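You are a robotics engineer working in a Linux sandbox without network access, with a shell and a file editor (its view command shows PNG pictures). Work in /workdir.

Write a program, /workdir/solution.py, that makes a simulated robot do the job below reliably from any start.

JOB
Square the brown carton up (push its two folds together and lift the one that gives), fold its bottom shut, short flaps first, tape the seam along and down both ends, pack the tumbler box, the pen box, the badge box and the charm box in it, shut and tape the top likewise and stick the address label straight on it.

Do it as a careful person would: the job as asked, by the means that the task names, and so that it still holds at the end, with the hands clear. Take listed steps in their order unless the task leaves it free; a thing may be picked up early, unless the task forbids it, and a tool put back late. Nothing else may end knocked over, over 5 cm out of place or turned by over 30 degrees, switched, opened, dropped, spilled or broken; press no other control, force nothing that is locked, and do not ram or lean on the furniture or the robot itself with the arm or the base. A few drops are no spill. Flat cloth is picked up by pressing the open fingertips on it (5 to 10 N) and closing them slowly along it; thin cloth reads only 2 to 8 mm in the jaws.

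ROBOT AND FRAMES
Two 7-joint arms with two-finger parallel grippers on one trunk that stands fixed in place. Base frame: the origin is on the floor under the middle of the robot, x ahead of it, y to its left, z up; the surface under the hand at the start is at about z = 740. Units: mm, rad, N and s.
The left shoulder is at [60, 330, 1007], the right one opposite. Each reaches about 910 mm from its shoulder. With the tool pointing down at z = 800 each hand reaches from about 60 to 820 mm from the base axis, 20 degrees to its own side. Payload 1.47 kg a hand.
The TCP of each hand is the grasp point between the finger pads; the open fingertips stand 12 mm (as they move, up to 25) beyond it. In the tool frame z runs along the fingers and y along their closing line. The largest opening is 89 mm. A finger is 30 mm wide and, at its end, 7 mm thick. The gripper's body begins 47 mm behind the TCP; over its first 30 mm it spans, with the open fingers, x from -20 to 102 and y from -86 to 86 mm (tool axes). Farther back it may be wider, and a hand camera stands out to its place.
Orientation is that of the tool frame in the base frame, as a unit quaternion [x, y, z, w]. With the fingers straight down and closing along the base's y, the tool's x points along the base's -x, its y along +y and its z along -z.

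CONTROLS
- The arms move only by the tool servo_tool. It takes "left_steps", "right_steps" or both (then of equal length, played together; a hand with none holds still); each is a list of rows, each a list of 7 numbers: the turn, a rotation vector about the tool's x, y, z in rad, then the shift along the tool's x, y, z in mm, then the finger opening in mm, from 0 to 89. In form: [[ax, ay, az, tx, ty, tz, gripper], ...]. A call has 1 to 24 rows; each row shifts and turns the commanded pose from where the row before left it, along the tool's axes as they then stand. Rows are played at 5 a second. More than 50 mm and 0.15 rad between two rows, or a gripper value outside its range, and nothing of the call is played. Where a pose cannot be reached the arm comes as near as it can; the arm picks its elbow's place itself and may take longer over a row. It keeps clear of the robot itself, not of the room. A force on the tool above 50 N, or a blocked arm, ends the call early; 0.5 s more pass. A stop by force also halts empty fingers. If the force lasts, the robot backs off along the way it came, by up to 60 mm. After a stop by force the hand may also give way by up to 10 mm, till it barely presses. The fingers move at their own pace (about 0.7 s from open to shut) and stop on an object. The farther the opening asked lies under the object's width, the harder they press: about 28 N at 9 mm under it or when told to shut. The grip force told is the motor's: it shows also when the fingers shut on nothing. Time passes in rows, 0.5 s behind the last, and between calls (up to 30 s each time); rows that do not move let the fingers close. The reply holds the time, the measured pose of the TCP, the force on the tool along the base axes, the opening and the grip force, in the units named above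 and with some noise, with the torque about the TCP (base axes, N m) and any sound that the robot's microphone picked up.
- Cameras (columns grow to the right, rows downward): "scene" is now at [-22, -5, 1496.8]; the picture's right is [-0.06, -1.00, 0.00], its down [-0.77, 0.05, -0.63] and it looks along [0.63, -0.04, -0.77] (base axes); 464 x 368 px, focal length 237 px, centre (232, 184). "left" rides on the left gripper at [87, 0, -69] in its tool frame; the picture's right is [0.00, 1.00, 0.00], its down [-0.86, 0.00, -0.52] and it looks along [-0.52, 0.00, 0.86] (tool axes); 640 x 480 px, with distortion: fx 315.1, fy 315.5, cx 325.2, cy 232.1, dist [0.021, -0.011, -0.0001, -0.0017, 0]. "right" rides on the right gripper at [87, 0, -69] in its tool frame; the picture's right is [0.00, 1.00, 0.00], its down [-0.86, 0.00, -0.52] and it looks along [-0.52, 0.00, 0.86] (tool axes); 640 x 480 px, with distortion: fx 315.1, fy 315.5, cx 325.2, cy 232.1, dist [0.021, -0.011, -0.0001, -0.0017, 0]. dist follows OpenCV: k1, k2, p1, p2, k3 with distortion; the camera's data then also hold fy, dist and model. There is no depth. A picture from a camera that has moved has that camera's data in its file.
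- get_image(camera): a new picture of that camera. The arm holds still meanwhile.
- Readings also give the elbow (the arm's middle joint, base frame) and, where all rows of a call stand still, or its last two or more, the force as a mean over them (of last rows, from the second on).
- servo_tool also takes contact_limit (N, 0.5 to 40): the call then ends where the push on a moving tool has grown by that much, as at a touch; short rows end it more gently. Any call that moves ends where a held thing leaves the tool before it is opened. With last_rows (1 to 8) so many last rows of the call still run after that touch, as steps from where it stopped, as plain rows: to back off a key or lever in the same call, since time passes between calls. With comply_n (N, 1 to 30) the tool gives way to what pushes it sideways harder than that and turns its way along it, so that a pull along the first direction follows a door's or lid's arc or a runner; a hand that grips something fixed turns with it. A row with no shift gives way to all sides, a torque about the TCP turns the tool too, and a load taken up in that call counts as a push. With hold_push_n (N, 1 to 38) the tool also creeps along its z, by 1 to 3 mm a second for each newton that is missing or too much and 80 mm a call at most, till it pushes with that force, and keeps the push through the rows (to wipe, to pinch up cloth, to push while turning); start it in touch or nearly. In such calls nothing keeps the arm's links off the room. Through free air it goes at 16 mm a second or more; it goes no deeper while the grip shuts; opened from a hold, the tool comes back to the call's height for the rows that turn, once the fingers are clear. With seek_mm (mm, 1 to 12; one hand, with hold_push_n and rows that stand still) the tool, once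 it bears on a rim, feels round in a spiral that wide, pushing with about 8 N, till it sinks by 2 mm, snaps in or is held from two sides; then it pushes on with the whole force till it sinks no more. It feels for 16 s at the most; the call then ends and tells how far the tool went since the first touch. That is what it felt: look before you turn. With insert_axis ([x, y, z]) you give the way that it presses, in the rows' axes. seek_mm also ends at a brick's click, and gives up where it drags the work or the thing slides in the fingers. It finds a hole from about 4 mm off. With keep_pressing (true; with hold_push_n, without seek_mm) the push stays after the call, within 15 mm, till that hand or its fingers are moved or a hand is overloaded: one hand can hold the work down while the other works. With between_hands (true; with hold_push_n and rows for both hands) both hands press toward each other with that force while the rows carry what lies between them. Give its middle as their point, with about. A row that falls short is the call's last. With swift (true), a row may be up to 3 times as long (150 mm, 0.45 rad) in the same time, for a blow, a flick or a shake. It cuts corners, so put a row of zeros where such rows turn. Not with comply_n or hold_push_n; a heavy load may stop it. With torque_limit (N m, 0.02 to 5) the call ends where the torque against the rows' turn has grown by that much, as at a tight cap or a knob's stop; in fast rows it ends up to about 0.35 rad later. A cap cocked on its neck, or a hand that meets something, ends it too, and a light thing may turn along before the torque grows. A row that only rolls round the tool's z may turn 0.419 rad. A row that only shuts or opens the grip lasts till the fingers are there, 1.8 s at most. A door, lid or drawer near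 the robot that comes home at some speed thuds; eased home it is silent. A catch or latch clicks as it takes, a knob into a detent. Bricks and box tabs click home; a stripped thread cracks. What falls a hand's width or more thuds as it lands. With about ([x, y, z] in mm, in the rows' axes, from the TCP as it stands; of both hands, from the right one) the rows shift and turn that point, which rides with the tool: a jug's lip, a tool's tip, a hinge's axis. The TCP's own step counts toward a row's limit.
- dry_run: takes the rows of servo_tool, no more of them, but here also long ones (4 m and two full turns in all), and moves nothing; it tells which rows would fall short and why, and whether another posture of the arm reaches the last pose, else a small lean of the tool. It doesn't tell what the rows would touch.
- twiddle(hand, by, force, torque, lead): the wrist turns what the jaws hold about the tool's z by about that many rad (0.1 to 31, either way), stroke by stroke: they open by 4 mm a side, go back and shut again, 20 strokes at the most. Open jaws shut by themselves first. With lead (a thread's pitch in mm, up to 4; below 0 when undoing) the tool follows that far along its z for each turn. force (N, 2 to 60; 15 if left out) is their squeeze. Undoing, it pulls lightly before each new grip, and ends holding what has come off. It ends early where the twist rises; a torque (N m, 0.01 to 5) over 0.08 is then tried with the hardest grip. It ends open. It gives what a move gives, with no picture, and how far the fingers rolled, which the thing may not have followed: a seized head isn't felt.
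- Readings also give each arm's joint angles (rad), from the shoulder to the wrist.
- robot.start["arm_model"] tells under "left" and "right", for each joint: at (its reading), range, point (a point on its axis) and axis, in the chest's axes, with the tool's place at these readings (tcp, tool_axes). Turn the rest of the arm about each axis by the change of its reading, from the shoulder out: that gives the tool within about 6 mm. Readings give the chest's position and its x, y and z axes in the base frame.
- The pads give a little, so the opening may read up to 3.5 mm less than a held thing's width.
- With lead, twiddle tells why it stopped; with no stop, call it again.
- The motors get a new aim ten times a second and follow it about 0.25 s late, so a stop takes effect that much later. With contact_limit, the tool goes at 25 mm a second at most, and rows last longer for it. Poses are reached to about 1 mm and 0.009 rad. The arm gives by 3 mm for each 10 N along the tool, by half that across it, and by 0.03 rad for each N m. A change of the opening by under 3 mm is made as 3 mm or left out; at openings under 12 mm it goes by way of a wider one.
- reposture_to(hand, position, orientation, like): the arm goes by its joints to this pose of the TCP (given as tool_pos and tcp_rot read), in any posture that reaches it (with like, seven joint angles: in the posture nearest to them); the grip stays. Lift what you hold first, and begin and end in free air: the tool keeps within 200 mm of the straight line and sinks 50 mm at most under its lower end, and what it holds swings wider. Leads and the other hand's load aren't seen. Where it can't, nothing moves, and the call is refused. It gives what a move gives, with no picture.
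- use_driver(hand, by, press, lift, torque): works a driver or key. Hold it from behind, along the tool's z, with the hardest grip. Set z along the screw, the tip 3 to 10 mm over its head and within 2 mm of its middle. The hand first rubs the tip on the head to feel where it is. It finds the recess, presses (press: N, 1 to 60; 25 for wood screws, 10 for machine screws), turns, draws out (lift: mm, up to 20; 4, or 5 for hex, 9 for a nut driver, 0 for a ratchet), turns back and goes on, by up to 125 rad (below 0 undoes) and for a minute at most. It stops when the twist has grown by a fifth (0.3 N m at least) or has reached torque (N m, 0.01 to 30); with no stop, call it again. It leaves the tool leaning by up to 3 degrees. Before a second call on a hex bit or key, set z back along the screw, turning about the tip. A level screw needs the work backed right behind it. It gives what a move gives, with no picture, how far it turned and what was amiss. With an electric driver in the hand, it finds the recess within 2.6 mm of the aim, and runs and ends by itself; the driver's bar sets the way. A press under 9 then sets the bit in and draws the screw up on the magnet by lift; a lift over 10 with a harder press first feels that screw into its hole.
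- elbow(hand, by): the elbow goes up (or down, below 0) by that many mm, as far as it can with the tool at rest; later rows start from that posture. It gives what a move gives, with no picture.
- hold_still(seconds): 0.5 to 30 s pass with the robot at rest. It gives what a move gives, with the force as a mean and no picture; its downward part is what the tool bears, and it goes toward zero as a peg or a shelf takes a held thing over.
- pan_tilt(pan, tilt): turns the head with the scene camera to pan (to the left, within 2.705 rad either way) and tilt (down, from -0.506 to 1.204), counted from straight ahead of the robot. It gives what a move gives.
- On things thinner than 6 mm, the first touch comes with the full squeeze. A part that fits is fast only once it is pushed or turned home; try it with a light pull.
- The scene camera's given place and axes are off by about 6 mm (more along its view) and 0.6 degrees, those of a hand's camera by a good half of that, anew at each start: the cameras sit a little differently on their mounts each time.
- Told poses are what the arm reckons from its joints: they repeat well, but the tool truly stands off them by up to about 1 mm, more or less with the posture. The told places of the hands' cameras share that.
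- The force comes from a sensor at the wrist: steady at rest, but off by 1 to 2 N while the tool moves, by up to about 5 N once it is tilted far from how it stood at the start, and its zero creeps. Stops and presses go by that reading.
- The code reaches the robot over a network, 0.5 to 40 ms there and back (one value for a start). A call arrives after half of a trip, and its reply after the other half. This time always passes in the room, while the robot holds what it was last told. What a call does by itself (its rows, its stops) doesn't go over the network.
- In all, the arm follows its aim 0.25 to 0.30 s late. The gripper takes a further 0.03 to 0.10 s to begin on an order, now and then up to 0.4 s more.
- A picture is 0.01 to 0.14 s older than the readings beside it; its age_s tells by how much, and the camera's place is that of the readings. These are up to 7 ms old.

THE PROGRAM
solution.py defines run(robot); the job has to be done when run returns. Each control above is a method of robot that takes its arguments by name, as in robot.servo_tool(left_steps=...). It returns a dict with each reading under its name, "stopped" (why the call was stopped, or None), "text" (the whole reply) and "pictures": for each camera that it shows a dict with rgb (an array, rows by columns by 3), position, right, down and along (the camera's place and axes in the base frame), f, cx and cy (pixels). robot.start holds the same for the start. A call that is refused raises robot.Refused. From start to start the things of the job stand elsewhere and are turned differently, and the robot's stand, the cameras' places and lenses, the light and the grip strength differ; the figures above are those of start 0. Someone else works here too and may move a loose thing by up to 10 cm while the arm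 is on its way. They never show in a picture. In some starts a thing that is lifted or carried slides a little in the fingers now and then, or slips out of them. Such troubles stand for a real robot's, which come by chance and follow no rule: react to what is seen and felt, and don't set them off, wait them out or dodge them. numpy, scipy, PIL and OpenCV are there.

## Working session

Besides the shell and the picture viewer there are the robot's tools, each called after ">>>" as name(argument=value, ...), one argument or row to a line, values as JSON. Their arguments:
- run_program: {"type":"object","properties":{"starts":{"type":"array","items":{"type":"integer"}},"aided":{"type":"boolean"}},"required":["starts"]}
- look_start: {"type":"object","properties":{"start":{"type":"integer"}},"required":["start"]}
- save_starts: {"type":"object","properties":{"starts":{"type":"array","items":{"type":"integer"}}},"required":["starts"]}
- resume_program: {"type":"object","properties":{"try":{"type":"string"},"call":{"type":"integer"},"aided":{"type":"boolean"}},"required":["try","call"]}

Start 0 reads:
clock: 0.0
left_tool_pos: [379.4, 96.5, 1072.5]
left_tcp_rot: [0.001, 1.0, 0.0, 0.0]
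left_contact_force: [0.0, 0.0, 0.0]
left_torque: [0.0, 0.0, 0.0]
left_width: 88.8
left_finger_force: 0.1
left_joint angles: [0.881, -0.29, -0.213, 2.03, -0.061, 1.396, -2.456]
left_elbow: [47.0, 363.8, 1302.0]
right_tool_pos: [391.3, -247.0, 1049.4]
right_tcp_rot: [0.001, 1.0, 0.0, 0.0]
right_contact_force: [0.0, 0.0, 0.0]
right_torque: [0.0, 0.0, 0.0]
right_width: 88.8
right_finger_force: 0.0
right_joint angles: [1.3, -0.724, -0.757, 2.222, -0.475, 1.499, -2.419]
right_elbow: [50.0, -499.1, 1252.2]
chest position: [-0.1, -0.1, 1006.9]
chest axes: [[1.0, -0.0002, 0.0], [0.0002, 1.0, 0.0], [0.0, 0.0, 1.0]]
head pan, tilt: [-0.063, 0.883]
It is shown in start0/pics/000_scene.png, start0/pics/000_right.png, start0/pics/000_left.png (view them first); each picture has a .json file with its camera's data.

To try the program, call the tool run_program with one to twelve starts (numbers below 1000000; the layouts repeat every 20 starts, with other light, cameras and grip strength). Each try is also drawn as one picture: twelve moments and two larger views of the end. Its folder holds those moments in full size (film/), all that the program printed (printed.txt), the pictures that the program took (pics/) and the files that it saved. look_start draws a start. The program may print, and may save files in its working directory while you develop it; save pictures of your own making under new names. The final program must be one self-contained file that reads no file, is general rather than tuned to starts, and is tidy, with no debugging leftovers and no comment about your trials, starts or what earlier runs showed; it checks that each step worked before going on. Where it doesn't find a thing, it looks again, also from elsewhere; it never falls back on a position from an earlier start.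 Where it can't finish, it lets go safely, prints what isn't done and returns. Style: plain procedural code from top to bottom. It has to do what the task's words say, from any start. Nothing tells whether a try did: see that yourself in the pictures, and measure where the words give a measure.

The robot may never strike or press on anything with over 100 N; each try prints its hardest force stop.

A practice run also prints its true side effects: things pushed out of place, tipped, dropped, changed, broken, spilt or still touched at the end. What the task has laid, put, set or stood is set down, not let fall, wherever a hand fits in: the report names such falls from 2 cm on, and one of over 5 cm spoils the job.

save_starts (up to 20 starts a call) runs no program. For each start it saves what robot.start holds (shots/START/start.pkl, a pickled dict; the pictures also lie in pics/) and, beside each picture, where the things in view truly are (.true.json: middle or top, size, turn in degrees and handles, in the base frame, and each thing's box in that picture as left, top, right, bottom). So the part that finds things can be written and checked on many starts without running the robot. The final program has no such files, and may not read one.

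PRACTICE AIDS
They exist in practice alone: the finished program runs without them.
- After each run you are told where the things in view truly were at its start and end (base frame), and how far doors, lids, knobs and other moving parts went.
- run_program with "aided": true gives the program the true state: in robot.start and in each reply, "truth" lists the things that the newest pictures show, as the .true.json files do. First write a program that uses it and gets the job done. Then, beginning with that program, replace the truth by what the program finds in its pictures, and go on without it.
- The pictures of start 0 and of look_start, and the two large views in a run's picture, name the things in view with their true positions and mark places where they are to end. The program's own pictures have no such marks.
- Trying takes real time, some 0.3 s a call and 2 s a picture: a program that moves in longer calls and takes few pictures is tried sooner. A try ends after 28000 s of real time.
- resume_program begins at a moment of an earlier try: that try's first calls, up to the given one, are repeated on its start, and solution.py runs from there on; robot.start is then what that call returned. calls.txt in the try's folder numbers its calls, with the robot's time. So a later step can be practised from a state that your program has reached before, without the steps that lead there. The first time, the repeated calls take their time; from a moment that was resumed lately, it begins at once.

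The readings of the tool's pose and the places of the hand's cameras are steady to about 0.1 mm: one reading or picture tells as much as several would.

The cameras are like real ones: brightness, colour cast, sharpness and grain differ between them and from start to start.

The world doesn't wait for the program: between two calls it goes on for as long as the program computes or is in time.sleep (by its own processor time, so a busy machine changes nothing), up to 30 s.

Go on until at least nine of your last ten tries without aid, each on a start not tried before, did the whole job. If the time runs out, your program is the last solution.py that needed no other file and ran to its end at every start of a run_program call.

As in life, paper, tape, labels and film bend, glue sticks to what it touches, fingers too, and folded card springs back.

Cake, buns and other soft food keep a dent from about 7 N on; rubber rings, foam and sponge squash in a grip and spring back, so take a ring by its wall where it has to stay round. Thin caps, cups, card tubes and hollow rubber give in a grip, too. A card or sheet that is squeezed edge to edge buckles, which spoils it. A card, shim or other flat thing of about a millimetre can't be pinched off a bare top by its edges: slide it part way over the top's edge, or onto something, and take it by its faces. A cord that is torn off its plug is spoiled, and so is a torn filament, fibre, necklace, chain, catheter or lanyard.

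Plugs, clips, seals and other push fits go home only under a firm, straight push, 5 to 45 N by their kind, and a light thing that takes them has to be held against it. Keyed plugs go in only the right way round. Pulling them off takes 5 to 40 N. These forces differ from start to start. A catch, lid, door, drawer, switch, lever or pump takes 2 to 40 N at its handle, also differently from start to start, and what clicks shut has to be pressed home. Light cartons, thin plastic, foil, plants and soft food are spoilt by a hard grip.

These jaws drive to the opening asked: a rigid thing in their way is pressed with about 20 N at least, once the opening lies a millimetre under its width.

```bash
cd /workdir; ls -laR . | head -50; cat start0/pics/*.json; nproc; free -g; python3 -c "import numpy, scipy, cv2, PIL; print(numpy.__version__, scipy.__version__, cv2.__version__, PIL.__version__)"
```

```text
.:
total 16
drwxr-xr-x  4 agent agent 4096 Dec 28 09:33 .
drwxr-xr-x 22 root  root  4096 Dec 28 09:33 ..
drwxr-xr-x  2 agent agent 4096 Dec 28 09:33 pics
drwxr-xr-x  3 agent agent 4096 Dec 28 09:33 start0

./pics:
total 8
drwxr-xr-x 2 agent agent 4096 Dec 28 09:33 .
drwxr-xr-x 4 agent agent 4096 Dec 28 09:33 ..

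./start0:
total 12
drwxr-xr-x 3 agent agent 4096 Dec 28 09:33 .
drwxr-xr-x 4 agent agent 4096 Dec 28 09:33 ..
drwxr-xr-x 2 agent agent 4096 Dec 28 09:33 pics

./start0/pics:
total 1104
drwxr-xr-x 2 agent agent   4096 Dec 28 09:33 .
drwxr-xr-x 3 agent agent   4096 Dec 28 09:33 ..
-rw-r--r-- 1 agent agent    268 Jan  1  1970 000_left.json
-rw-r--r-- 1 agent agent 408079 Jan  1  1970 000_left.png
-rw-r--r-- 1 agent agent    269 Jan  1  1970 000_right.json
-rw-r--r-- 1 agent agent 433439 Jan  1  1970 000_right.png
-rw-r--r-- 1 agent agent    195 Jan  1  1970 000_scene.json
-rw-r--r-- 1 agent agent 262575 Jan  1  1970 000_scene.png
{"position": [292.6, 96.2, 1141.2], "right": [0.0004, 1.0, 0.0004], "down": [0.8554, -0.0006, 0.518], "along": [0.518, 0.0001, -0.8554], "f": 315.1, "cx": 325.2, "cy": 232.1, "fy": 315.5, "dist": [0.021, -0.011, -0.0001, -0.0017, 0], "model": "radial", "age_s": 0.018}{"position": [304.6, -246.7, 1118.6], "right": [0.0004, 1.0, -0.0009], "down": [0.8556, 0.0, 0.5177], "along": [0.5177, -0.001, -0.8556], "f": 315.1, "cx": 325.2, "cy": 232.1, "fy": 315.5, "dist": [0.021, -0.011, -0.0001, -0.0017, 0], "model": "radial", "age_s": 0.042}{"position": [-22.0, -5.0, 1496.8], "right": [-0.0626, -0.998, 0.0], "down": [-0.7712, 0.0484, -0.6347], "along": [0.6335, -0.0398, -0.7727], "f": 236.7, "cx": 232.0, "cy": 184.0, "age_s": 0.032}2
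               total        used        free      shared  buff/cache   available
Mem:               3           0           3           0           0           3
Swap:              0           0           0
2.3.5 1.16.1 4.12.0 12.3.0
```

View /workdir/start0/pics/000_scene.png

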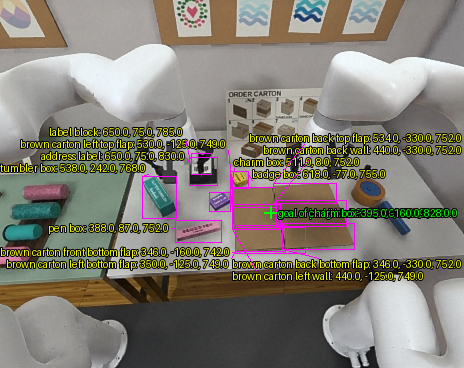

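View /workdir/start0/pics/000_left.png

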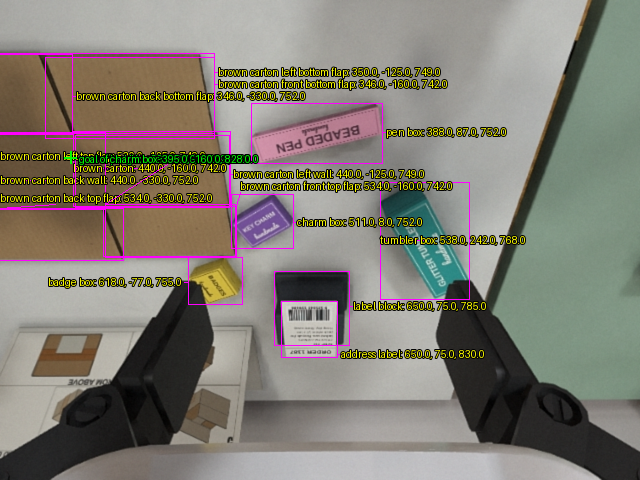

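View /workdir/start0/pics/000_right.png

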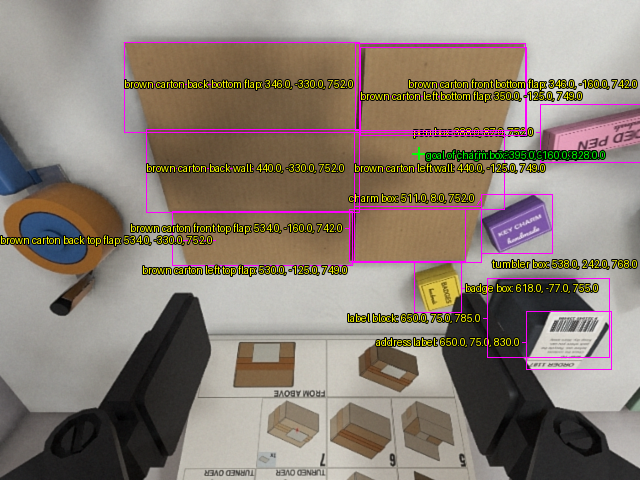

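>>> save_starts(
  starts=[0,1,2,3,4,5,6,7,8,9,10,11,12,13,14,15,16,17,18,19],
)

```text
shots/0: start.pkl, pics/000_scene.true.json, pics/000_right.true.json, pics/000_left.true.json
shots/1: start.pkl, pics/000_scene.true.json, pics/000_right.true.json, pics/000_left.true.json
shots/2: start.pkl, pics/000_scene.true.json, pics/000_right.true.json, pics/000_left.true.json
shots/3: start.pkl, pics/000_scene.true.json, pics/000_right.true.json, pics/000_left.true.json
shots/4: start.pkl, pics/000_scene.true.json, pics/000_right.true.json, pics/000_left.true.json
shots/5: start.pkl, pics/000_scene.true.json, pics/000_right.true.json, pics/000_left.true.json
shots/6: start.pkl, pics/000_scene.true.json, pics/000_right.true.json, pics/000_left.true.json
shots/7: start.pkl, pics/000_scene.true.json, pics/000_right.true.json, pics/000_left.true.json
shots/8: start.pkl, pics/000_scene.true.json, pics/000_right.true.json, pics/000_left.true.json
shots/9: start.pkl, pics/000_scene.true.json, pics/000_right.true.json, pics/000_left.true.json
shots/10: start.pkl, pics/000_scene.true.json, pics/000_right.true.json, pics/000_left.true.json
shots/11: start.pkl, pics/000_scene.true.json, pics/000_right.true.json, pics/000_left.true.json
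shots/12: start.pkl, pics/000_scene.true.json, pics/000_right.true.json, pics/000_left.true.json
shots/13: start.pkl, pics/000_scene.true.json, pics/000_right.true.json, pics/000_left.true.json
shots/14: start.pkl, pics/000_scene.true.json, pics/000_right.true.json, pics/000_left.true.json
shots/15: start.pkl, pics/000_scene.true.json, pics/000_right.true.json, pics/000_left.true.json
shots/16: start.pkl, pics/000_scene.true.json, pics/000_right.true.json, pics/000_left.true.json
shots/17: start.pkl, pics/000_scene.true.json, pics/000_right.true.json, pics/000_left.true.json
shots/18: start.pkl, pics/000_scene.true.json, pics/000_right.true.json, pics/000_left.true.json
shots/19: start.pkl, pics/000_scene.true.json, pics/000_right.true.json, pics/000_left.true.json
```

>>> look_start(
  start=1,
)

```text
clock: 0.0
left_tool_pos: [475.7, 636.6, 1017.5]
left_tcp_rot: [0.0, 1.0, 0.0, 0.001]
left_contact_force: [0.0, 0.0, 0.0]
left_torque: [0.0, 0.0, 0.0]
left_width: 88.8
left_finger_force: 0.0
left_joint angles: [-0.269, 0.14, -0.394, 1.738, 0.056, 1.272, 2.466]
left_elbow: [140.1, 372.9, 1290.0]
right_tool_pos: [391.5, -245.4, 1060.8]
right_tcp_rot: [-0.001, 1.0, -0.004, 0.0]
right_contact_force: [0.0, 0.0, 0.0]
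right_torque: [0.0, 0.0, 0.0]
right_width: 88.8
right_finger_force: 0.0
right_joint angles: [1.309, -0.709, -0.745, 2.185, -0.464, 1.531, -2.423]
right_elbow: [51.9, -495.0, 1254.0]
chest position: [-0.0, 0.0, 1007.0]
chest axes: [[1.0, -0.0002, 0.0], [0.0002, 1.0, 0.0], [0.0, 0.0, 1.0]]
head pan, tilt: [-0.01, 0.841]
pictures: runs/002_start1/pics/000_scene.png, runs/002_start1/pics/000_right.png, runs/002_start1/pics/000_left.png
```

```bash
cd /workdir; ls shots/0 shots/0/pics; for f in shots/0/pics/*.true.json; do echo $f; python3 -c "
import json,sys
d=json.load(open('$f'))
for k in (d if isinstance(d,list) else d.items()): print(k)
"; done; python3 -c "
import pickle
d=pickle.load(open('shots/0/start.pkl','rb'))
for k,v in d.items():
    if k!='pictures': print(k, v)
print(d['pictures']['left'].keys())
"
```

```text
shots/0:
pics
start.pkl

shots/0/pics:
000_left.json
000_left.png
000_left.true.json
000_right.json
000_right.png
000_right.true.json
000_scene.json
000_scene.png
000_scene.true.json
shots/0/pics/000_left.true.json
('time_s', 0.0)
('things', [{'name': 'brown carton', 'centre': [440.0, -160.0, 742.0], 'size': [240.0, 101.0, 4.0], 'yaw': -90.0, 'tilt': 0, 'foot_top_z': [740.0, 743.0], 'box': [73, 131, 230, 206]}, {'name': 'tumbler box', 'centre': [538.0, 242.0, 768.0], 'size': [160.0, 56.0, 56.0], 'yaw': -148.0, 'tilt': 0, 'foot_top_z': [740.0, 796.0], 'box': [380, 182, 469, 299]}, {'name': 'brown carton inside', 'top': [395.0, -160.0, 828.0], 'size': [228.0, 158.0], 'yaw': -90.0}, {'name': 'pen box', 'centre': [388.0, 87.0, 752.0], 'size': [155.0, 32.0, 24.0], 'yaw': -77.0, 'tilt': 0, 'foot_top_z': [740.0, 764.0], 'box': [251, 103, 382, 163]}, {'name': 'badge box', 'centre': [618.0, -77.0, 755.0], 'size': [56.0, 56.0, 30.0], 'yaw': 21.0, 'tilt': 0, 'foot_top_z':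 [740.0, 770.0], 'box': [188, 257, 242, 304]}, {'name': 'charm box', 'centre': [511.0, 8.0, 752.0], 'size': [70.0, 48.0, 24.0], 'yaw': 122.0, 'tilt': 0, 'foot_top_z': [740.0, 764.0], 'box': [231, 194, 293, 248]}, {'name': 'address label', 'centre': [650.0, 75.0, 830.0], 'size': [76.0, 114.0, 0.0], 'yaw': -90.0, 'tilt': 0, 'foot_top_z': [829.0, 831.0], 'box': [281, 301, 337, 357]}, {'name': 'brown carton back bottom flap', 'centre': [346.0, -330.0, 752.0], 'handles': [[311.0, -369.0, 752.0]], 'moves': 'turns', 'axis': [0.0, -1.0, 0.0], 'pivot': [389.0, -330.0, 752.0], 'now': 0.0, 'shut_open': [90.0, 0.0], 'box': [-13, 54, 72, 134]}, {'name': 'brown carton back wall', 'centre': [440.0, -330.0, 752.0], 'moves': 'turns', 'axis': [-1.0, 0.0, 0.0], 'pivot': [440.0, -450.0, 750.0], 'now': 178.0, 'shut_open': [90.0, 0.0], 'box': [-13, 132, 105, 209]}, {'name': 'brown carton front bottom flap', 'centre': [346.0, -160.0, 742.0], 'handles': [[311.0, -121.0, 742.0]], 'moves': 'turns', 'axis': [0.0, 1.0, 0.0], 'pivot': [389.0, -160.0, 742.0], 'now': 0.0, 'shut_open': [90.0, 0.0], 'box': [-12, 53, 214, 133]}, {'name': 'brown carton left bottom flap', 'centre': [350.0, -125.0, 749.0], 'handles': [[315.0, -152.0, 750.0]], 'moves': 'turns', 'axis': [0.0, -1.0, 0.03], 'pivot': [393.0, -125.0, 749.0], 'now': 0.0, 'shut_open': [90.0, 0.0], 'box': [45, 57, 214, 138]}, {'name': 'brown carton left wall', 'centre': [440.0, -125.0, 749.0], 'moves': 'turns', 'axis': [-1.0, 0.0, 0.0], 'pivot': [440.0, -210.0, 750.0], 'now': 2.0, 'shut_open': [90.0, 0.0], 'box': [75, 135, 229, 207]}, {'name': 'brown carton back top flap', 'centre': [534.0, -330.0, 752.0], 'handles': [[569.0, -330.0, 752.0]], 'moves': 'turns', 'axis': [0.0, 1.0, 0.0], 'pivot': [491.0, -330.0, 752.0], 'now': 0.0, 'shut_open': [90.0,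 0.0], 'box': [-13, 208, 123, 260]}, {'name': 'brown carton front top flap', 'centre': [534.0, -160.0, 742.0], 'handles': [[569.0, -160.0, 742.0]], 'moves': 'turns', 'axis': [0.0, -1.0, 0.0], 'pivot': [491.0, -160.0, 742.0], 'now': 0.0, 'shut_open': [90.0, 0.0], 'box': [103, 206, 236, 256]}, {'name': 'brown carton left top flap', 'centre': [530.0, -125.0, 749.0], 'handles': [[565.0, -125.0, 749.0]], 'moves': 'turns', 'axis': [0.0, 1.0, -0.03], 'pivot': [487.0, -125.0, 749.0], 'now': 0.0, 'shut_open': [90.0, 0.0], 'box': [105, 204, 235, 257]}, {'name': 'label block', 'centre': [650.0, 75.0, 785.0], 'size': [120.0, 80.0, 90.0], 'yaw': -90.0, 'tilt': 0, 'foot_top_z': [740.0, 830.0], 'box': [274, 271, 349, 345]}])
shots/0/pics/000_right.true.json
('time_s', 0.0)
('things', [{'name': 'brown carton', 'centre': [440.0, -160.0, 742.0], 'size': [240.0, 101.0, 4.0], 'yaw': -90.0, 'tilt': 0, 'foot_top_z': [740.0, 743.0]}, {'name': 'tumbler box', 'centre': [538.0, 242.0, 768.0], 'size': [160.0, 56.0, 56.0], 'yaw': -148.0, 'tilt': 0, 'foot_top_z': [740.0, 796.0], 'box': [644, 197, 660, 287]}, {'name': 'brown carton inside', 'top': [395.0, -160.0, 828.0], 'size': [228.0, 158.0], 'yaw': -90.0}, {'name': 'pen box', 'centre': [388.0, 87.0, 752.0], 'size': [155.0, 32.0, 24.0], 'yaw': -77.0, 'tilt': 0, 'foot_top_z': [740.0, 764.0], 'box': [540, 104, 660, 162]}, {'name': 'badge box', 'centre': [618.0, -77.0, 755.0], 'size': [56.0, 56.0, 30.0], 'yaw': 21.0, 'tilt': 0, 'foot_top_z': [740.0, 770.0], 'box': [414, 262, 461, 312]}, {'name': 'charm box', 'centre': [511.0, 8.0, 752.0], 'size': [70.0, 48.0, 24.0], 'yaw': 122.0, 'tilt': 0, 'foot_top_z': [740.0, 764.0], 'box': [481, 194, 552, 253]}, {'name': 'address label', 'centre': [650.0, 75.0, 830.0], 'size': [76.0, 114.0, 0.0], 'yaw': -90.0, 'tilt':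 0, 'foot_top_z': [829.0, 831.0], 'box': [526, 311, 611, 369]}, {'name': 'brown carton back bottom flap', 'centre': [346.0, -330.0, 752.0], 'handles': [[311.0, -369.0, 752.0]], 'moves': 'turns', 'axis': [0.0, -1.0, 0.0], 'pivot': [389.0, -330.0, 752.0], 'now': 0.0, 'shut_open': [90.0, 0.0], 'box': [124, 42, 359, 132]}, {'name': 'brown carton back wall', 'centre': [440.0, -330.0, 752.0], 'moves': 'turns', 'axis': [-1.0, 0.0, 0.0], 'pivot': [440.0, -450.0, 750.0], 'now': 178.0, 'shut_open': [90.0, 0.0], 'box': [146, 129, 359, 212]}, {'name': 'brown carton front bottom flap', 'centre': [346.0, -160.0, 742.0], 'handles': [[311.0, -121.0, 742.0]], 'moves': 'turns', 'axis': [0.0, 1.0, 0.0], 'pivot': [389.0, -160.0, 742.0], 'now': 0.0, 'shut_open': [90.0, 0.0], 'box': [355, 43, 525, 130]}, {'name': 'brown carton left bottom flap', 'centre': [350.0, -125.0, 749.0], 'handles': [[315.0, -152.0, 750.0]], 'moves': 'turns', 'axis': [0.0, -1.0, 0.03], 'pivot': [393.0, -125.0, 749.0], 'now': 0.0, 'shut_open': [90.0, 0.0], 'box': [360, 47, 526, 135]}, {'name': 'brown carton left wall', 'centre': [440.0, -125.0, 749.0], 'moves': 'turns', 'axis': [-1.0, 0.0, 0.0], 'pivot': [440.0, -210.0, 750.0], 'now': 2.0, 'shut_open': [90.0, 0.0], 'box': [354, 132, 504, 209]}, {'name': 'brown carton back top flap', 'centre': [534.0, -330.0, 752.0], 'handles': [[569.0, -330.0, 752.0]], 'moves': 'turns', 'axis': [0.0, 1.0, 0.0], 'pivot': [491.0, -330.0, 752.0], 'now': 0.0, 'shut_open': [90.0, 0.0], 'box': [172, 211, 352, 265]}, {'name': 'brown carton front top flap', 'centre': [534.0, -160.0, 742.0], 'handles': [[569.0, -160.0, 742.0]], 'moves': 'turns', 'axis': [0.0, -1.0, 0.0], 'pivot': [491.0, -160.0, 742.0], 'now': 0.0, 'shut_open': [90.0, 0.0], 'box': [349, 209, 465, 261]}, {'name': 'brown carton left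 top flap', 'centre': [530.0, -125.0, 749.0], 'handles': [[565.0, -125.0, 749.0]], 'moves': 'turns', 'axis': [0.0, 1.0, -0.03], 'pivot': [487.0, -125.0, 749.0], 'now': 0.0, 'shut_open': [90.0, 0.0], 'box': [354, 206, 481, 262]}, {'name': 'label block', 'centre': [650.0, 75.0, 785.0], 'size': [120.0, 80.0, 90.0], 'yaw': -90.0, 'tilt': 0, 'foot_top_z': [740.0, 830.0], 'box': [487, 278, 609, 357]}])
shots/0/pics/000_scene.true.json
('time_s', 0.0)
('things', [{'name': 'brown carton', 'centre': [440.0, -160.0, 742.0], 'size': [240.0, 101.0, 4.0], 'yaw': -90.0, 'tilt': 0, 'foot_top_z': [740.0, 743.0]}, {'name': 'tumbler box', 'centre': [538.0, 242.0, 768.0], 'size': [160.0, 56.0, 56.0], 'yaw': -148.0, 'tilt': 0, 'foot_top_z': [740.0, 796.0], 'box': [142, 176, 176, 218]}, {'name': 'brown carton inside', 'top': [395.0, -160.0, 828.0], 'size': [228.0, 158.0], 'yaw': -90.0}, {'name': 'pen box', 'centre': [388.0, 87.0, 752.0], 'size': [155.0, 32.0, 24.0], 'yaw': -77.0, 'tilt': 0, 'foot_top_z': [740.0, 764.0], 'box': [175, 220, 221, 242]}, {'name': 'badge box', 'centre': [618.0, -77.0, 755.0], 'size': [56.0, 56.0, 30.0], 'yaw': 21.0, 'tilt': 0, 'foot_top_z': [740.0, 770.0], 'box': [230, 171, 248, 188]}, {'name': 'charm box', 'centre': [511.0, 8.0, 752.0], 'size': [70.0, 48.0, 24.0], 'yaw': 122.0, 'tilt': 0, 'foot_top_z': [740.0, 764.0], 'box': [209, 192, 230, 211]}, {'name': 'address label', 'centre': [650.0, 75.0, 830.0], 'size': [76.0, 114.0, 0.0], 'yaw': -90.0, 'tilt': 0, 'foot_top_z': [829.0, 831.0], 'box': [191, 153, 211, 174]}, {'name': 'brown carton back bottom flap', 'centre': [346.0, -330.0, 752.0], 'handles': [[311.0, -369.0, 752.0]], 'moves': 'turns', 'axis': [0.0, -1.0, 0.0], 'pivot': [389.0, -330.0, 752.0], 'now': 0.0, 'shut_open': [90.0, 0.0], 'box': [282, 223, 354, 249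]}, {'name': 'brown carton back wall', 'centre': [440.0, -330.0, 752.0], 'moves': 'turns', 'axis': [-1.0, 0.0, 0.0], 'pivot': [440.0, -450.0, 750.0], 'now': 178.0, 'shut_open': [90.0, 0.0], 'box': [276, 200, 346, 226]}, {'name': 'brown carton front bottom flap', 'centre': [346.0, -160.0, 742.0], 'handles': [[311.0, -121.0, 742.0]], 'moves': 'turns', 'axis': [0.0, 1.0, 0.0], 'pivot': [389.0, -160.0, 742.0], 'now': 0.0, 'shut_open': [90.0, 0.0], 'box': [235, 227, 305, 253]}, {'name': 'brown carton left bottom flap', 'centre': [350.0, -125.0, 749.0], 'handles': [[315.0, -152.0, 750.0]], 'moves': 'turns', 'axis': [0.0, -1.0, 0.03], 'pivot': [393.0, -125.0, 749.0], 'now': 0.0, 'shut_open': [90.0, 0.0], 'box': [235, 225, 285, 251]}, {'name': 'brown carton left wall', 'centre': [440.0, -125.0, 749.0], 'moves': 'turns', 'axis': [-1.0, 0.0, 0.0], 'pivot': [440.0, -210.0, 750.0], 'now': 2.0, 'shut_open': [90.0, 0.0], 'box': [232, 204, 280, 229]}, {'name': 'brown carton back top flap', 'centre': [534.0, -330.0, 752.0], 'handles': [[569.0, -330.0, 752.0]], 'moves': 'turns', 'axis': [0.0, 1.0, 0.0], 'pivot': [491.0, -330.0, 752.0], 'now': 0.0, 'shut_open': [90.0, 0.0], 'box': [273, 183, 336, 203]}, {'name': 'brown carton front top flap', 'centre': [534.0, -160.0, 742.0], 'handles': [[569.0, -160.0, 742.0]], 'moves': 'turns', 'axis': [0.0, -1.0, 0.0], 'pivot': [491.0, -160.0, 742.0], 'now': 0.0, 'shut_open': [90.0, 0.0]}, {'name': 'brown carton left top flap', 'centre': [530.0, -125.0, 749.0], 'handles': [[565.0, -125.0, 749.0]], 'moves': 'turns', 'axis': [0.0, 1.0, -0.03], 'pivot': [487.0, -125.0, 749.0], 'now': 0.0, 'shut_open': [90.0, 0.0], 'box': [232, 187, 275, 207]}, {'name': 'label block', 'centre': [650.0, 75.0, 785.0], 'size': [120.0, 80.0, 90.0], 'yaw': -90.0, 'tilt': 0, 'foot_top_z':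 [740.0, 830.0], 'box': [189, 157, 217, 185]}])
stopped None
text clock: 0.0
left_tool_pos: [379.4, 96.5, 1072.5]
left_tcp_rot: [0.001, 1.0, 0.0, 0.0]
left_contact_force: [0.0, 0.0, 0.0]
left_torque: [0.0, 0.0, 0.0]
left_width: 88.8
left_finger_force: 0.1
left_joint angles: [0.881, -0.29, -0.213, 2.03, -0.061, 1.396, -2.456]
left_elbow: [47.0, 363.8, 1302.0]
right_tool_pos: [391.3, -247.0, 1049.4]
right_tcp_rot: [0.001, 1.0, 0.0, 0.0]
right_contact_force: [0.0, 0.0, 0.0]
right_torque: [0.0, 0.0, 0.0]
right_width: 88.8
right_finger_force: 0.0
right_joint angles: [1.3, -0.724, -0.757, 2.222, -0.475, 1.499, -2.419]
right_elbow: [50.0, -499.1, 1252.2]
chest position: [-0.1, -0.1, 1006.9]
chest axes: [[1.0, -0.0002, 0.0], [0.0002, 1.0, 0.0], [0.0, 0.0, 1.0]]
head pan, tilt: [-0.063, 0.883]
clock 0.0
left_tool_pos [379.4, 96.5, 1072.5]
left_tcp_rot [0.001, 1.0, 0.0, 0.0]
left_contact_force [0.0, 0.0, 0.0]
left_torque [0.0, 0.0, 0.0]
left_width 88.8
left_finger_force 0.1
left_joint angles [0.881, -0.29, -0.213, 2.03, -0.061, 1.396, -2.456]
left_elbow [47.0, 363.8, 1302.0]
right_tool_pos [391.3, -247.0, 1049.4]
right_tcp_rot [0.001, 1.0, 0.0, 0.0]
right_contact_force [0.0, 0.0, 0.0]
right_torque [0.0, 0.0, 0.0]
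right_width 88.8
right_finger_force 0.0
right_joint angles [1.3, -0.724, -0.757, 2.222, -0.475, 1.499, -2.419]
right_elbow [50.0, -499.1, 1252.2]
chest position [-0.1, -0.1, 1006.9]
chest axes [[1.0, -0.0002, 0.0], [0.0002, 1.0, 0.0], [0.0, 0.0, 1.0]]
head pan, tilt [-0.063, 0.883]
arm_model {'left': {'at': [0.88122, -0.29025, -0.21293, 2.02947, -0.06178, 1.39591, -2.45481], 'range': [[-3.05433, 3.05433], [-2.02458, 2.05949], [-3.05433, 3.05433], [-0.05236, 3.15905], [-3.05433, 3.05433], [-1.65806, 3.10669], [-3.05433, 3.05433]], 'point': [[60.0, 330.0, 0.0], [60.0, 330.0, 0.0], [6.7, 394.7, 280.7], [46.5, 363.8, 295.4], [320.5, 144.9, 312.2], [320.5, 144.9, 312.2], [379.3, 96.6, 215.3]], 'axis': [[0.0, 0.0, -1.0], [0.7715, 0.6362, 0.0], [0.182, -0.2208, -0.9582], [0.6253, 0.778, -0.0605], [-0.761, 0.6251, 0.1734], [0.6348, 0.7727, 0.0004], [-0.0006, 0.0001, 1.0]], 'slides': [False, False, False, False, False, False, False], 'tcp': [379.4, 96.6, 65.5], 'tool_axes': [[-1.0, 0.001, -0.0006], [0.001, 1.0, -0.0001], [0.0006, -0.0001, -1.0]]}, 'right': {'at': [1.30062, -0.72431, -0.75695, 2.22198, -0.47456, 1.50011, -2.41938], 'range': [[-3.05433, 3.05433], [-2.02458, 2.05949], [-3.05433, 3.05433], [-0.05236, 3.15905], [-3.05433, 3.05433], [-1.65806, 3.10669], [-3.05433, 3.05433]], 'point': [[60.0, -330.0, 0.0], [60.0, -330.0, 0.0], [8.2, -517.1, 219.4], [50.6, -499.2, 244.7], [334.1, -296.9, 289.2], [334.1, -296.9, 289.2], [391.2, -246.8, 192.2]], 'axis': [[0.0, 0.0, 1.0], [-0.9637, 0.2669, 0.0], [-0.1768, -0.6386, 0.7489], [-0.5634, 0.6896, 0.455], [0.7491, 0.6587, -0.0709], [-0.6604, 0.7509, -0.0009], [0.0005, -0.0008, -1.0]], 'slides': [False, False, False, False, False, False, False], 'tcp': [391.3, -246.9, 42.4], 'tool_axes': [[-1.0, 0.0009, -0.0005], [0.0009, 1.0, -0.0008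], [0.0005, -0.0008, -1.0]]}}
dict_keys(['position', 'right', 'down', 'along', 'f', 'cx', 'cy', 'fy', 'dist', 'model', 'age_s', 'rgb'])
```

View /workdir/runs/002_start1/pics/000_scene.png

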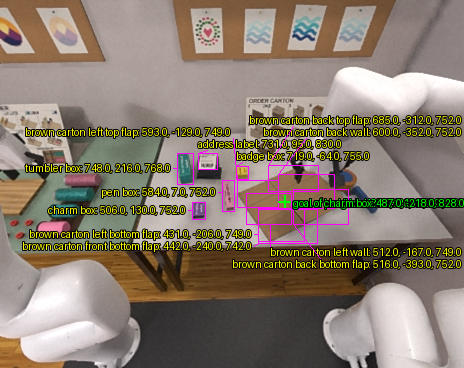

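```bash
cd /workdir; cat > /tmp/sumr.py <<'E'
import json,glob,pickle
import numpy as np
for s in range(20):
    th={}
    for c in ['scene','left','right']:
        for t in json.load(open(f'shots/{s}/pics/000_{c}.true.json'))['things']:
            th[t['name']]=t
    d=pickle.load(open(f'shots/{s}/start.pkl','rb'))
    print('---',s, 'L',d['left_tool_pos'],'R',d['right_tool_pos'], d['head pan, tilt'], d['chest position'])
    for n,t in th.items():
        if 'flap' in n: continue
        print('  ',n,t.get('centre',t.get('top')),t.get('size'),t.get('yaw'),t.get('now',''), t.get('pivot',''))
E
python3 /tmp/sumr.py
```

```text
--- 0 L [379.4, 96.5, 1072.5] R [391.3, -247.0, 1049.4] [-0.063, 0.883] [-0.1, -0.1, 1006.9]
   brown carton [440.0, -160.0, 742.0] [240.0, 101.0, 4.0] -90.0  
   tumbler box [538.0, 242.0, 768.0] [160.0, 56.0, 56.0] -148.0  
   brown carton inside [395.0, -160.0, 828.0] [228.0, 158.0] -90.0  
   pen box [388.0, 87.0, 752.0] [155.0, 32.0, 24.0] -77.0  
   badge box [618.0, -77.0, 755.0] [56.0, 56.0, 30.0] 21.0  
   charm box [511.0, 8.0, 752.0] [70.0, 48.0, 24.0] 122.0  
   address label [650.0, 75.0, 830.0] [76.0, 114.0, 0.0] -90.0  
   brown carton back wall [440.0, -330.0, 752.0] None None 178.0 [440.0, -450.0, 750.0]
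   brown carton left wall [440.0, -125.0, 749.0] None None 2.0 [440.0, -210.0, 750.0]
   label block [650.0, 75.0, 785.0] [120.0, 80.0, 90.0] -90.0  
--- 1 L [475.7, 636.6, 1017.5] R [391.5, -245.4, 1060.8] [-0.01, 0.841] [-0.0, 0.0, 1007.0]
   brown carton [527.0, -199.0, 742.0] [240.0, 101.0, 4.0] -64.0  
   tumbler box [748.0, 216.0, 768.0] [160.0, 56.0, 56.0] 11.0  
   brown carton inside [487.0, -218.0, 828.0] [228.0, 158.0] -64.0  
   pen box [584.0, 7.0, 752.0] [155.0, 32.0, 24.0] -172.0  
   badge box [719.0, -64.0, 755.0] [56.0, 56.0, 30.0] 0.0  
   charm box [506.0, 130.0, 752.0] [70.0, 48.0, 24.0] 2.0  
   address label [731.0, 95.0, 830.0] [76.0, 114.0, 0.0] -93.0  
   brown carton left wall [512.0, -167.0, 749.0] None None 2.0 [548.0, -244.0, 750.0]
   brown carton back wall [600.0, -352.0, 752.0] None None 178.0 [652.0, -461.0, 750.0]
--- 2 L [438.3, 148.9, 1009.2] R [413.4, -207.8, 1089.7] [-0.236, 0.862] [-0.0, -0.0, 1007.0]
   brown carton [377.0, -146.0, 742.0] [240.0, 101.0, 4.0] -80.0  
   tumbler box [634.0, 247.0, 768.0] [160.0, 56.0, 56.0] 172.0  
   brown carton inside [334.0, -154.0, 828.0] [228.0, 158.0] -80.0  
   pen box [684.0, 108.0, 752.0] [155.0, 32.0, 24.0] 92.0  
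   badge box [381.0, 69.0, 755.0] [56.0, 56.0, 30.0] -114.0  
   charm box [569.0, -4.0, 752.0] [70.0, 48.0, 24.0] -94.0  
   address label [569.0, 124.0, 830.0] [76.0, 114.0, 0.0] -101.0  
   label block [569.0, 124.0, 785.0] [120.0, 80.0, 90.0] -101.0  
   brown carton back wall [407.0, -313.0, 752.0] None None 178.0 [428.0, -432.0, 750.0]
   brown carton left wall [371.0, -112.0, 749.0] None None 2.0 [386.0, -195.0, 750.0]
--- 3 L [462.3, 22.8, 1000.0] R [407.7, -384.0, 1025.4] [-0.23, 0.853] [0.1, 0.0, 1006.9]
   brown carton [521.0, -339.0, 742.0] [240.0, 101.0, 4.0] -9.0  
   tumbler box [607.0, 193.0, 768.0] [160.0, 56.0, 56.0] 175.0  
   brown carton inside [514.0, -383.0, 828.0] [228.0, 158.0] -9.0  
   pen box [525.0, -36.0, 752.0] [155.0, 32.0, 24.0] -20.0  
   badge box [538.0, 88.0, 755.0] [56.0, 56.0, 30.0] 104.0  
   charm box [678.0, -153.0, 752.0] [70.0, 48.0, 24.0] -145.0  
   address label [705.0, 17.0, 830.0] [76.0, 114.0, 0.0] -108.0  
   brown carton left wall [486.0, -334.0, 749.0] None None 2.0 [570.0, -347.0, 750.0]
   label block [705.0, 17.0, 785.0] [120.0, 80.0, 90.0] -108.0  
   brown carton back wall [689.0, -366.0, 752.0] None None 178.0 [807.0, -385.0, 750.0]
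--- 4 L [437.2, 153.5, 1058.5] R [416.4, -201.5, 1075.3] [-0.051, 0.876] [-0.0, 0.0, 1007.2]
   brown carton [556.0, -238.0, 742.0] [240.0, 101.0, 4.0] -100.0  
   tumbler box [509.0, 186.0, 768.0] [160.0, 56.0, 56.0] 118.0  
   brown carton inside [512.0, -230.0, 828.0] [228.0, 158.0] -100.0  
   pen box [490.0, -43.0, 752.0] [155.0, 32.0, 24.0] -174.0  
   badge box [646.0, 131.0, 755.0] [56.0, 56.0, 30.0] -60.0  
   charm box [632.0, 43.0, 752.0] [70.0, 48.0, 24.0] -25.0  
   address label [750.0, 25.0, 830.0] [76.0, 114.0, 0.0] -90.0  
   brown carton left wall [562.0, -204.0, 749.0] None None 2.0 [547.0, -287.0, 750.0]
   brown carton back wall [525.0, -405.0, 752.0] None None 178.0 [504.0, -523.0, 750.0]
   label block [750.0, 25.0, 785.0] [120.0, 80.0, 90.0] -90.0  
--- 5 L [381.0, 262.6, 1081.8] R [442.3, -136.7, 1039.4] [0.293, 1.059] [-0.1, 0.1, 1007.1]
   brown carton [455.0, -76.0, 742.0] [240.0, 101.0, 4.0] -118.0  
   tumbler box [501.0, 340.0, 768.0] [160.0, 56.0, 56.0] -20.0  
   brown carton inside [416.0, -55.0, 828.0] [228.0, 158.0] -118.0  
   pen box [405.0, 222.0, 752.0] [155.0, 32.0, 24.0] 21.0  
   badge box [619.0, 63.0, 755.0] [56.0, 56.0, 30.0] 91.0  
   charm box [675.0, 208.0, 752.0] [70.0, 48.0, 24.0] -177.0  
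   address label [571.0, 189.0, 830.0] [76.0, 114.0, 0.0] -78.0  
   brown carton left wall [471.0, -46.0, 749.0] None None 2.0 [431.0, -120.0, 750.0]
   brown carton back wall [374.0, -226.0, 752.0] None None 178.0 [317.0, -332.0, 750.0]
   label block [571.0, 189.0, 785.0] [120.0, 80.0, 90.0] -78.0  
--- 6 L [409.4, 213.7, 1081.8] R [379.2, -97.7, 1085.3] [0.038, 0.846] [0.0, 0.2, 1007.1]
   brown carton [601.0, -47.0, 742.0] [240.0, 101.0, 4.0] -101.0  
   tumbler box [744.0, 351.0, 768.0] [160.0, 56.0, 56.0] 173.0  
   brown carton inside [558.0, -39.0, 828.0] [228.0, 158.0] -101.0  
   pen box [644.0, 120.0, 752.0] [155.0, 32.0, 24.0] -2.0  
   badge box [557.0, 224.0, 755.0] [56.0, 56.0, 30.0] 156.0  
   charm box [797.0, 14.0, 752.0] [70.0, 48.0, 24.0] -64.0  
   address label [732.0, 224.0, 830.0] [76.0, 114.0, 0.0] -92.0  
   brown carton back wall [570.0, -214.0, 752.0] None None 178.0 [547.0, -332.0, 750.0]
   brown carton left wall [608.0, -13.0, 749.0] None None 2.0 [592.0, -96.0, 750.0]
   label block [732.0, 224.0, 785.0] [120.0, 80.0, 90.0] -92.0  
--- 7 L [445.6, 126.9, 996.6] R [491.5, -207.1, 995.2] [0.066, 0.846] [0.1, -0.1, 1007.1]
   brown carton [540.0, -160.0, 742.0] [240.0, 101.0, 4.0] -90.0  
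   tumbler box [571.0, 279.0, 768.0] [160.0, 56.0, 56.0] -54.0  
   brown carton inside [495.0, -160.0, 828.0] [228.0, 158.0] -90.0  
   pen box [565.0, 22.0, 752.0] [155.0, 32.0, 24.0] -1.0  
   badge box [488.0, 102.0, 755.0] [56.0, 56.0, 30.0] -109.0  
   charm box [739.0, -48.0, 752.0] [70.0, 48.0, 24.0] -139.0  
   address label [750.0, 75.0, 830.0] [76.0, 114.0, 0.0] -90.0  
   brown carton left wall [540.0, -125.0, 749.0] None None 2.0 [540.0, -210.0, 750.0]
   brown carton back wall [540.0, -330.0, 752.0] None None 178.0 [540.0, -450.0, 750.0]
   label block [750.0, 75.0, 785.0] [120.0, 80.0, 90.0] -90.0  
--- 8 L [391.2, 247.4, 1100.2] R [449.2, -112.9, 1041.7] [0.201, 0.899] [-0.1, 0.0, 1006.8]
   brown carton [490.0, -60.0, 742.0] [240.0, 101.0, 4.0] -90.0  
   tumbler box [546.0, 298.0, 768.0] [160.0, 56.0, 56.0] -22.0  
   brown carton inside [445.0, -60.0, 828.0] [228.0, 158.0] -90.0  
   pen box [431.0, 122.0, 752.0] [155.0, 32.0, 24.0] -12.0  
   badge box [584.0, 157.0, 755.0] [56.0, 56.0, 30.0] -105.0  
   charm box [384.0, 250.0, 752.0] [70.0, 48.0, 24.0] 167.0  
   address label [700.0, 175.0, 830.0] [76.0, 114.0, 0.0] -90.0  
   brown carton left wall [490.0, -25.0, 749.0] None None 2.0 [490.0, -110.0, 750.0]
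   brown carton back wall [490.0, -230.0, 752.0] None None 178.0 [490.0, -350.0, 750.0]
   label block [700.0, 175.0, 785.0] [120.0, 80.0, 90.0] -90.0  
--- 9 L [454.2, 88.4, 1010.5] R [426.4, -320.9, 1016.3] [-0.08, 0.922] [0.0, -0.2, 1007.0]
   brown carton [486.0, -248.0, 742.0] [240.0, 101.0, 4.0] -76.0  
   tumbler box [494.0, 191.0, 768.0] [160.0, 56.0, 56.0] -116.0  
   brown carton inside [443.0, -260.0, 828.0] [228.0, 158.0] -76.0  
   pen box [476.0, -6.0, 752.0] [155.0, 32.0, 24.0] -110.0  
   badge box [366.0, 119.0, 755.0] [56.0, 56.0, 30.0] 61.0  
   charm box [777.0, 31.0, 752.0] [70.0, 48.0, 24.0] -15.0  
   address label [643.0, 30.0, 830.0] [76.0, 114.0, 0.0] -97.0  
   brown carton left wall [477.0, -214.0, 749.0] None None 2.0 [498.0, -297.0, 750.0]
   brown carton back wall [528.0, -413.0, 752.0] None None 178.0 [558.0, -529.0, 750.0]
   label block [643.0, 30.0, 785.0] [120.0, 80.0, 90.0] -97.0  
--- 10 L [419.7, 194.4, 1021.4] R [431.0, -170.7, 1052.1] [0.096, 0.878] [-0.0, -0.0, 1007.0]
   brown carton [500.0, -134.0, 742.0] [240.0, 101.0, 4.0] -100.0  
   tumbler box [620.0, 163.0, 768.0] [160.0, 56.0, 56.0] -74.0  
   brown carton inside [456.0, -126.0, 828.0] [228.0, 158.0] -100.0  
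   pen box [493.0, 39.0, 752.0] [155.0, 32.0, 24.0] 174.0  
   badge box [476.0, 167.0, 755.0] [56.0, 56.0, 30.0] 29.0  
   charm box [406.0, 255.0, 752.0] [70.0, 48.0, 24.0] 162.0  
   address label [740.0, 105.0, 830.0] [76.0, 114.0, 0.0] -107.0  
   brown carton left wall [505.0, -99.0, 749.0] None None 2.0 [491.0, -183.0, 750.0]
   brown carton back wall [471.0, -301.0, 752.0] None None 178.0 [450.0, -419.0, 750.0]
   label block [740.0, 105.0, 785.0] [120.0, 80.0, 90.0] -107.0  
--- 11 L [425.9, 180.5, 1027.9] R [409.4, -215.7, 1073.1] [-0.007, 0.997] [-0.0, -0.0, 1007.0]
   brown carton [390.0, -160.0, 742.0] [240.0, 101.0, 4.0] -90.0  
   tumbler box [427.0, 280.0, 768.0] [160.0, 56.0, 56.0] -162.0  
   brown carton inside [345.0, -160.0, 828.0] [228.0, 158.0] -90.0  
   pen box [464.0, 106.0, 752.0] [155.0, 32.0, 24.0] -88.0  
   badge box [567.0, 193.0, 755.0] [56.0, 56.0, 30.0] -131.0  
   charm box [281.0, 111.0, 752.0] [70.0, 48.0, 24.0] 7.0  
   address label [600.0, 75.0, 830.0] [76.0, 114.0, 0.0] -90.0  
   label block [600.0, 75.0, 785.0] [120.0, 80.0, 90.0] -90.0  
   brown carton left wall [390.0, -125.0, 749.0] None None 2.0 [390.0, -210.0, 750.0]
   brown carton back wall [390.0, -330.0, 752.0] None None 178.0 [390.0, -450.0, 750.0]
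--- 12 L [376.5, 107.7, 1099.8] R [474.8, -363.9, 1072.9] [-0.161, 0.929] [0.1, 0.1, 1007.2]
   brown carton [423.0, -263.0, 742.0] [240.0, 101.0, 4.0] -96.0  
   tumbler box [545.0, 240.0, 768.0] [160.0, 56.0, 56.0] -172.0  
   brown carton inside [378.0, -258.0, 828.0] [228.0, 158.0] -96.0  
   pen box [418.0, -17.0, 752.0] [155.0, 32.0, 24.0] 27.0  
   badge box [517.0, 133.0, 755.0] [56.0, 56.0, 30.0] 150.0  
   charm box [645.0, -147.0, 752.0] [70.0, 48.0, 24.0] -173.0  
   address label [667.0, 34.0, 830.0] [76.0, 114.0, 0.0] -115.0  
   brown carton back wall [405.0, -432.0, 752.0] None None 178.0 [392.0, -551.0, 750.0]
   brown carton left wall [426.0, -228.0, 749.0] None None 2.0 [417.0, -312.0, 750.0]
   leaflet [810.0, -302.0, 873.0] [420.0, 193.0, 265.0] -90.0  
--- 13 L [382.8, 83.0, 1098.4] R [388.3, -252.0, 1100.7] [-0.23, 0.984] [-0.2, 0.0, 1007.0]
   brown carton [361.0, -217.0, 742.0] [240.0, 101.0, 4.0] -73.0  
   tumbler box [532.0, 9.0, 768.0] [160.0, 56.0, 56.0] -126.0  
   brown carton inside [318.0, -230.0, 828.0] [228.0, 158.0] -73.0  
   pen box [588.0, -178.0, 752.0] [155.0, 32.0, 24.0] -82.0  
   badge box [543.0, 208.0, 755.0] [56.0, 56.0, 30.0] 110.0  
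   charm box [317.0, 68.0, 752.0] [70.0, 48.0, 24.0] -20.0  
   address label [670.0, 49.0, 830.0] [76.0, 114.0, 0.0] -90.0  
   brown carton left wall [350.0, -183.0, 749.0] None None 2.0 [375.0, -265.0, 750.0]
   brown carton back wall [411.0, -379.0, 752.0] None None 178.0 [446.0, -494.0, 750.0]
   label block [670.0, 49.0, 785.0] [120.0, 80.0, 90.0] -90.0  
--- 14 L [463.0, 652.6, 1088.5] R [429.3, -173.5, 1069.0] [0.122, 0.688] [0.1, 0.1, 1006.9]
   tumbler box [556.0, 203.0, 768.0] [160.0, 56.0, 56.0] -163.0  
   brown carton inside [562.0, -203.0, 828.0] [228.0, 158.0] -78.0  
   pen box [615.0, 22.0, 752.0] [155.0, 32.0, 24.0] -1.0  
   badge box [474.0, 50.0, 755.0] [56.0, 56.0, 30.0] 110.0  
   charm box [748.0, 191.0, 752.0] [70.0, 48.0, 24.0] -9.0  
   address label [800.0, 75.0, 830.0] [76.0, 114.0, 0.0] -90.0  
   brown carton left wall [599.0, -160.0, 749.0] None None 2.0 [616.0, -243.0, 750.0]
   brown carton back wall [641.0, -361.0, 752.0] None None 178.0 [665.0, -478.0, 750.0]
--- 15 L [413.2, 208.7, 1079.0] R [366.4, -135.3, 1074.4] [0.126, 0.925] [-0.1, -0.2, 1007.0]
   brown carton [440.0, -110.0, 742.0] [240.0, 101.0, 4.0] -90.0  
   tumbler box [503.0, 305.0, 768.0] [160.0, 56.0, 56.0] 122.0  
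   brown carton inside [395.0, -110.0, 828.0] [228.0, 158.0] -90.0  
   pen box [465.0, 72.0, 752.0] [155.0, 32.0, 24.0] -1.0  
   badge box [363.0, 142.0, 755.0] [56.0, 56.0, 30.0] 26.0  
   charm box [518.0, 150.0, 752.0] [70.0, 48.0, 24.0] 2.0  
   address label [650.0, 125.0, 830.0] [76.0, 114.0, 0.0] -90.0  
   brown carton left wall [440.0, -75.0, 749.0] None None 2.0 [440.0, -160.0, 750.0]
   brown carton back wall [440.0, -280.0, 752.0] None None 178.0 [440.0, -400.0, 750.0]
   label block [650.0, 125.0, 785.0] [120.0, 80.0, 90.0] -90.0  
--- 16 L [447.4, 119.6, 1058.1] R [379.1, -265.3, 1100.8] [-0.056, 0.869] [0.1, -0.0, 1007.1]
   brown carton [531.0, -226.0, 742.0] [240.0, 101.0, 4.0] -91.0  
   tumbler box [559.0, 215.0, 768.0] [160.0, 56.0, 56.0] 29.0  
   brown carton inside [486.0, -225.0, 828.0] [228.0, 158.0] -91.0  
   pen box [436.0, 18.0, 752.0] [155.0, 32.0, 24.0] -93.0  
   badge box [570.0, -39.0, 755.0] [56.0, 56.0, 30.0] 84.0  
   charm box [715.0, -77.0, 752.0] [70.0, 48.0, 24.0] 153.0  
   address label [703.0, 60.0, 830.0] [76.0, 114.0, 0.0] -94.0  
   label block [703.0, 60.0, 785.0] [120.0, 80.0, 90.0] -94.0  
   brown carton left wall [532.0, -190.0, 749.0] None None 2.0 [530.0, -275.0, 750.0]
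   brown carton back wall [527.0, -395.0, 752.0] None None 178.0 [524.0, -515.0, 750.0]
--- 17 L [444.9, 127.8, 991.2] R [392.3, -245.5, 1054.2] [-0.049, 0.923] [0.1, 0.2, 1006.8]
   brown carton [417.0, -217.0, 742.0] [240.0, 101.0, 4.0] -69.0  
   tumbler box [385.0, 177.0, 768.0] [160.0, 56.0, 56.0] 120.0  
   brown carton inside [376.0, -233.0, 828.0] [228.0, 158.0] -69.0  
   pen box [550.0, 62.0, 752.0] [155.0, 32.0, 24.0] -54.0  
   badge box [659.0, -174.0, 755.0] [56.0, 56.0, 30.0] -19.0  
   charm box [745.0, 165.0, 752.0] [70.0, 48.0, 24.0] -92.0  
   address label [700.0, 25.0, 830.0] [76.0, 114.0, 0.0] -90.0  
   brown carton left wall [405.0, -184.0, 749.0] None None 2.0 [435.0, -263.0, 750.0]
   brown carton back wall [478.0, -375.0, 752.0] None None 178.0 [521.0, -487.0, 750.0]
   label block [700.0, 25.0, 785.0] [120.0, 80.0, 90.0] -90.0  
--- 18 L [412.1, 210.6, 1065.2] R [370.9, -124.0, 1072.8] [0.002, 0.909] [-0.1, -0.0, 1007.0]
   brown carton [601.0, -108.0, 742.0] [240.0, 101.0, 4.0] -68.0  
   tumbler box [532.0, 254.0, 768.0] [160.0, 56.0, 56.0] 177.0  
   brown carton inside [560.0, -125.0, 828.0] [228.0, 158.0] -68.0  
   pen box [529.0, 57.0, 752.0] [155.0, 32.0, 24.0] 1.0  
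   badge box [779.0, 246.0, 755.0] [56.0, 56.0, 30.0] -36.0  
   charm box [590.0, 148.0, 752.0] [70.0, 48.0, 24.0] -179.0  
   address label [856.0, 118.0, 830.0] [76.0, 114.0, 0.0] -93.0  
   brown carton left wall [588.0, -75.0, 749.0] None None 2.0 [620.0, -154.0, 750.0]
--- 19 L [425.7, 180.1, 1048.0] R [484.0, -225.8, 1008.9] [-0.026, 0.803] [-0.0, -0.1, 1007.0]
   brown carton [555.0, -161.0, 742.0] [240.0, 101.0, 4.0] -84.0  
   tumbler box [757.0, 235.0, 768.0] [160.0, 56.0, 56.0] 64.0  
   brown carton inside [510.0, -165.0, 828.0] [228.0, 158.0] -84.0  
   pen box [598.0, 72.0, 752.0] [155.0, 32.0, 24.0] 101.0  
   badge box [464.0, 167.0, 755.0] [56.0, 56.0, 30.0] -157.0  
   charm box [549.0, 285.0, 752.0] [70.0, 48.0, 24.0] -144.0  
   address label [706.0, 63.0, 830.0] [76.0, 114.0, 0.0] -107.0  
   brown carton left wall [551.0, -126.0, 749.0] None None 2.0 [560.0, -210.0, 750.0]
   brown carton back wall [573.0, -329.0, 752.0] None None 178.0 [586.0, -449.0, 750.0]
   label block [706.0, 63.0, 785.0] [120.0, 80.0, 90.0] -107.0  
```

```bash
cd /workdir; mkdir -p tmp; python3 -c "
import pickle,cv2,numpy as np
ims=[]
for s in range(20):
    d=pickle.load(open(f'shots/{s}/start.pkl','rb'))
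    ims.append(d['pictures']['scene']['rgb'][70:290,80:464])
rows=[np.hstack(ims[i*4:i*4+4]) for i in range(5)]
cv2.imwrite('tmp/all_scene.png',np.vstack(rows)[...,::-1])
"
```

```text
(no output)
```

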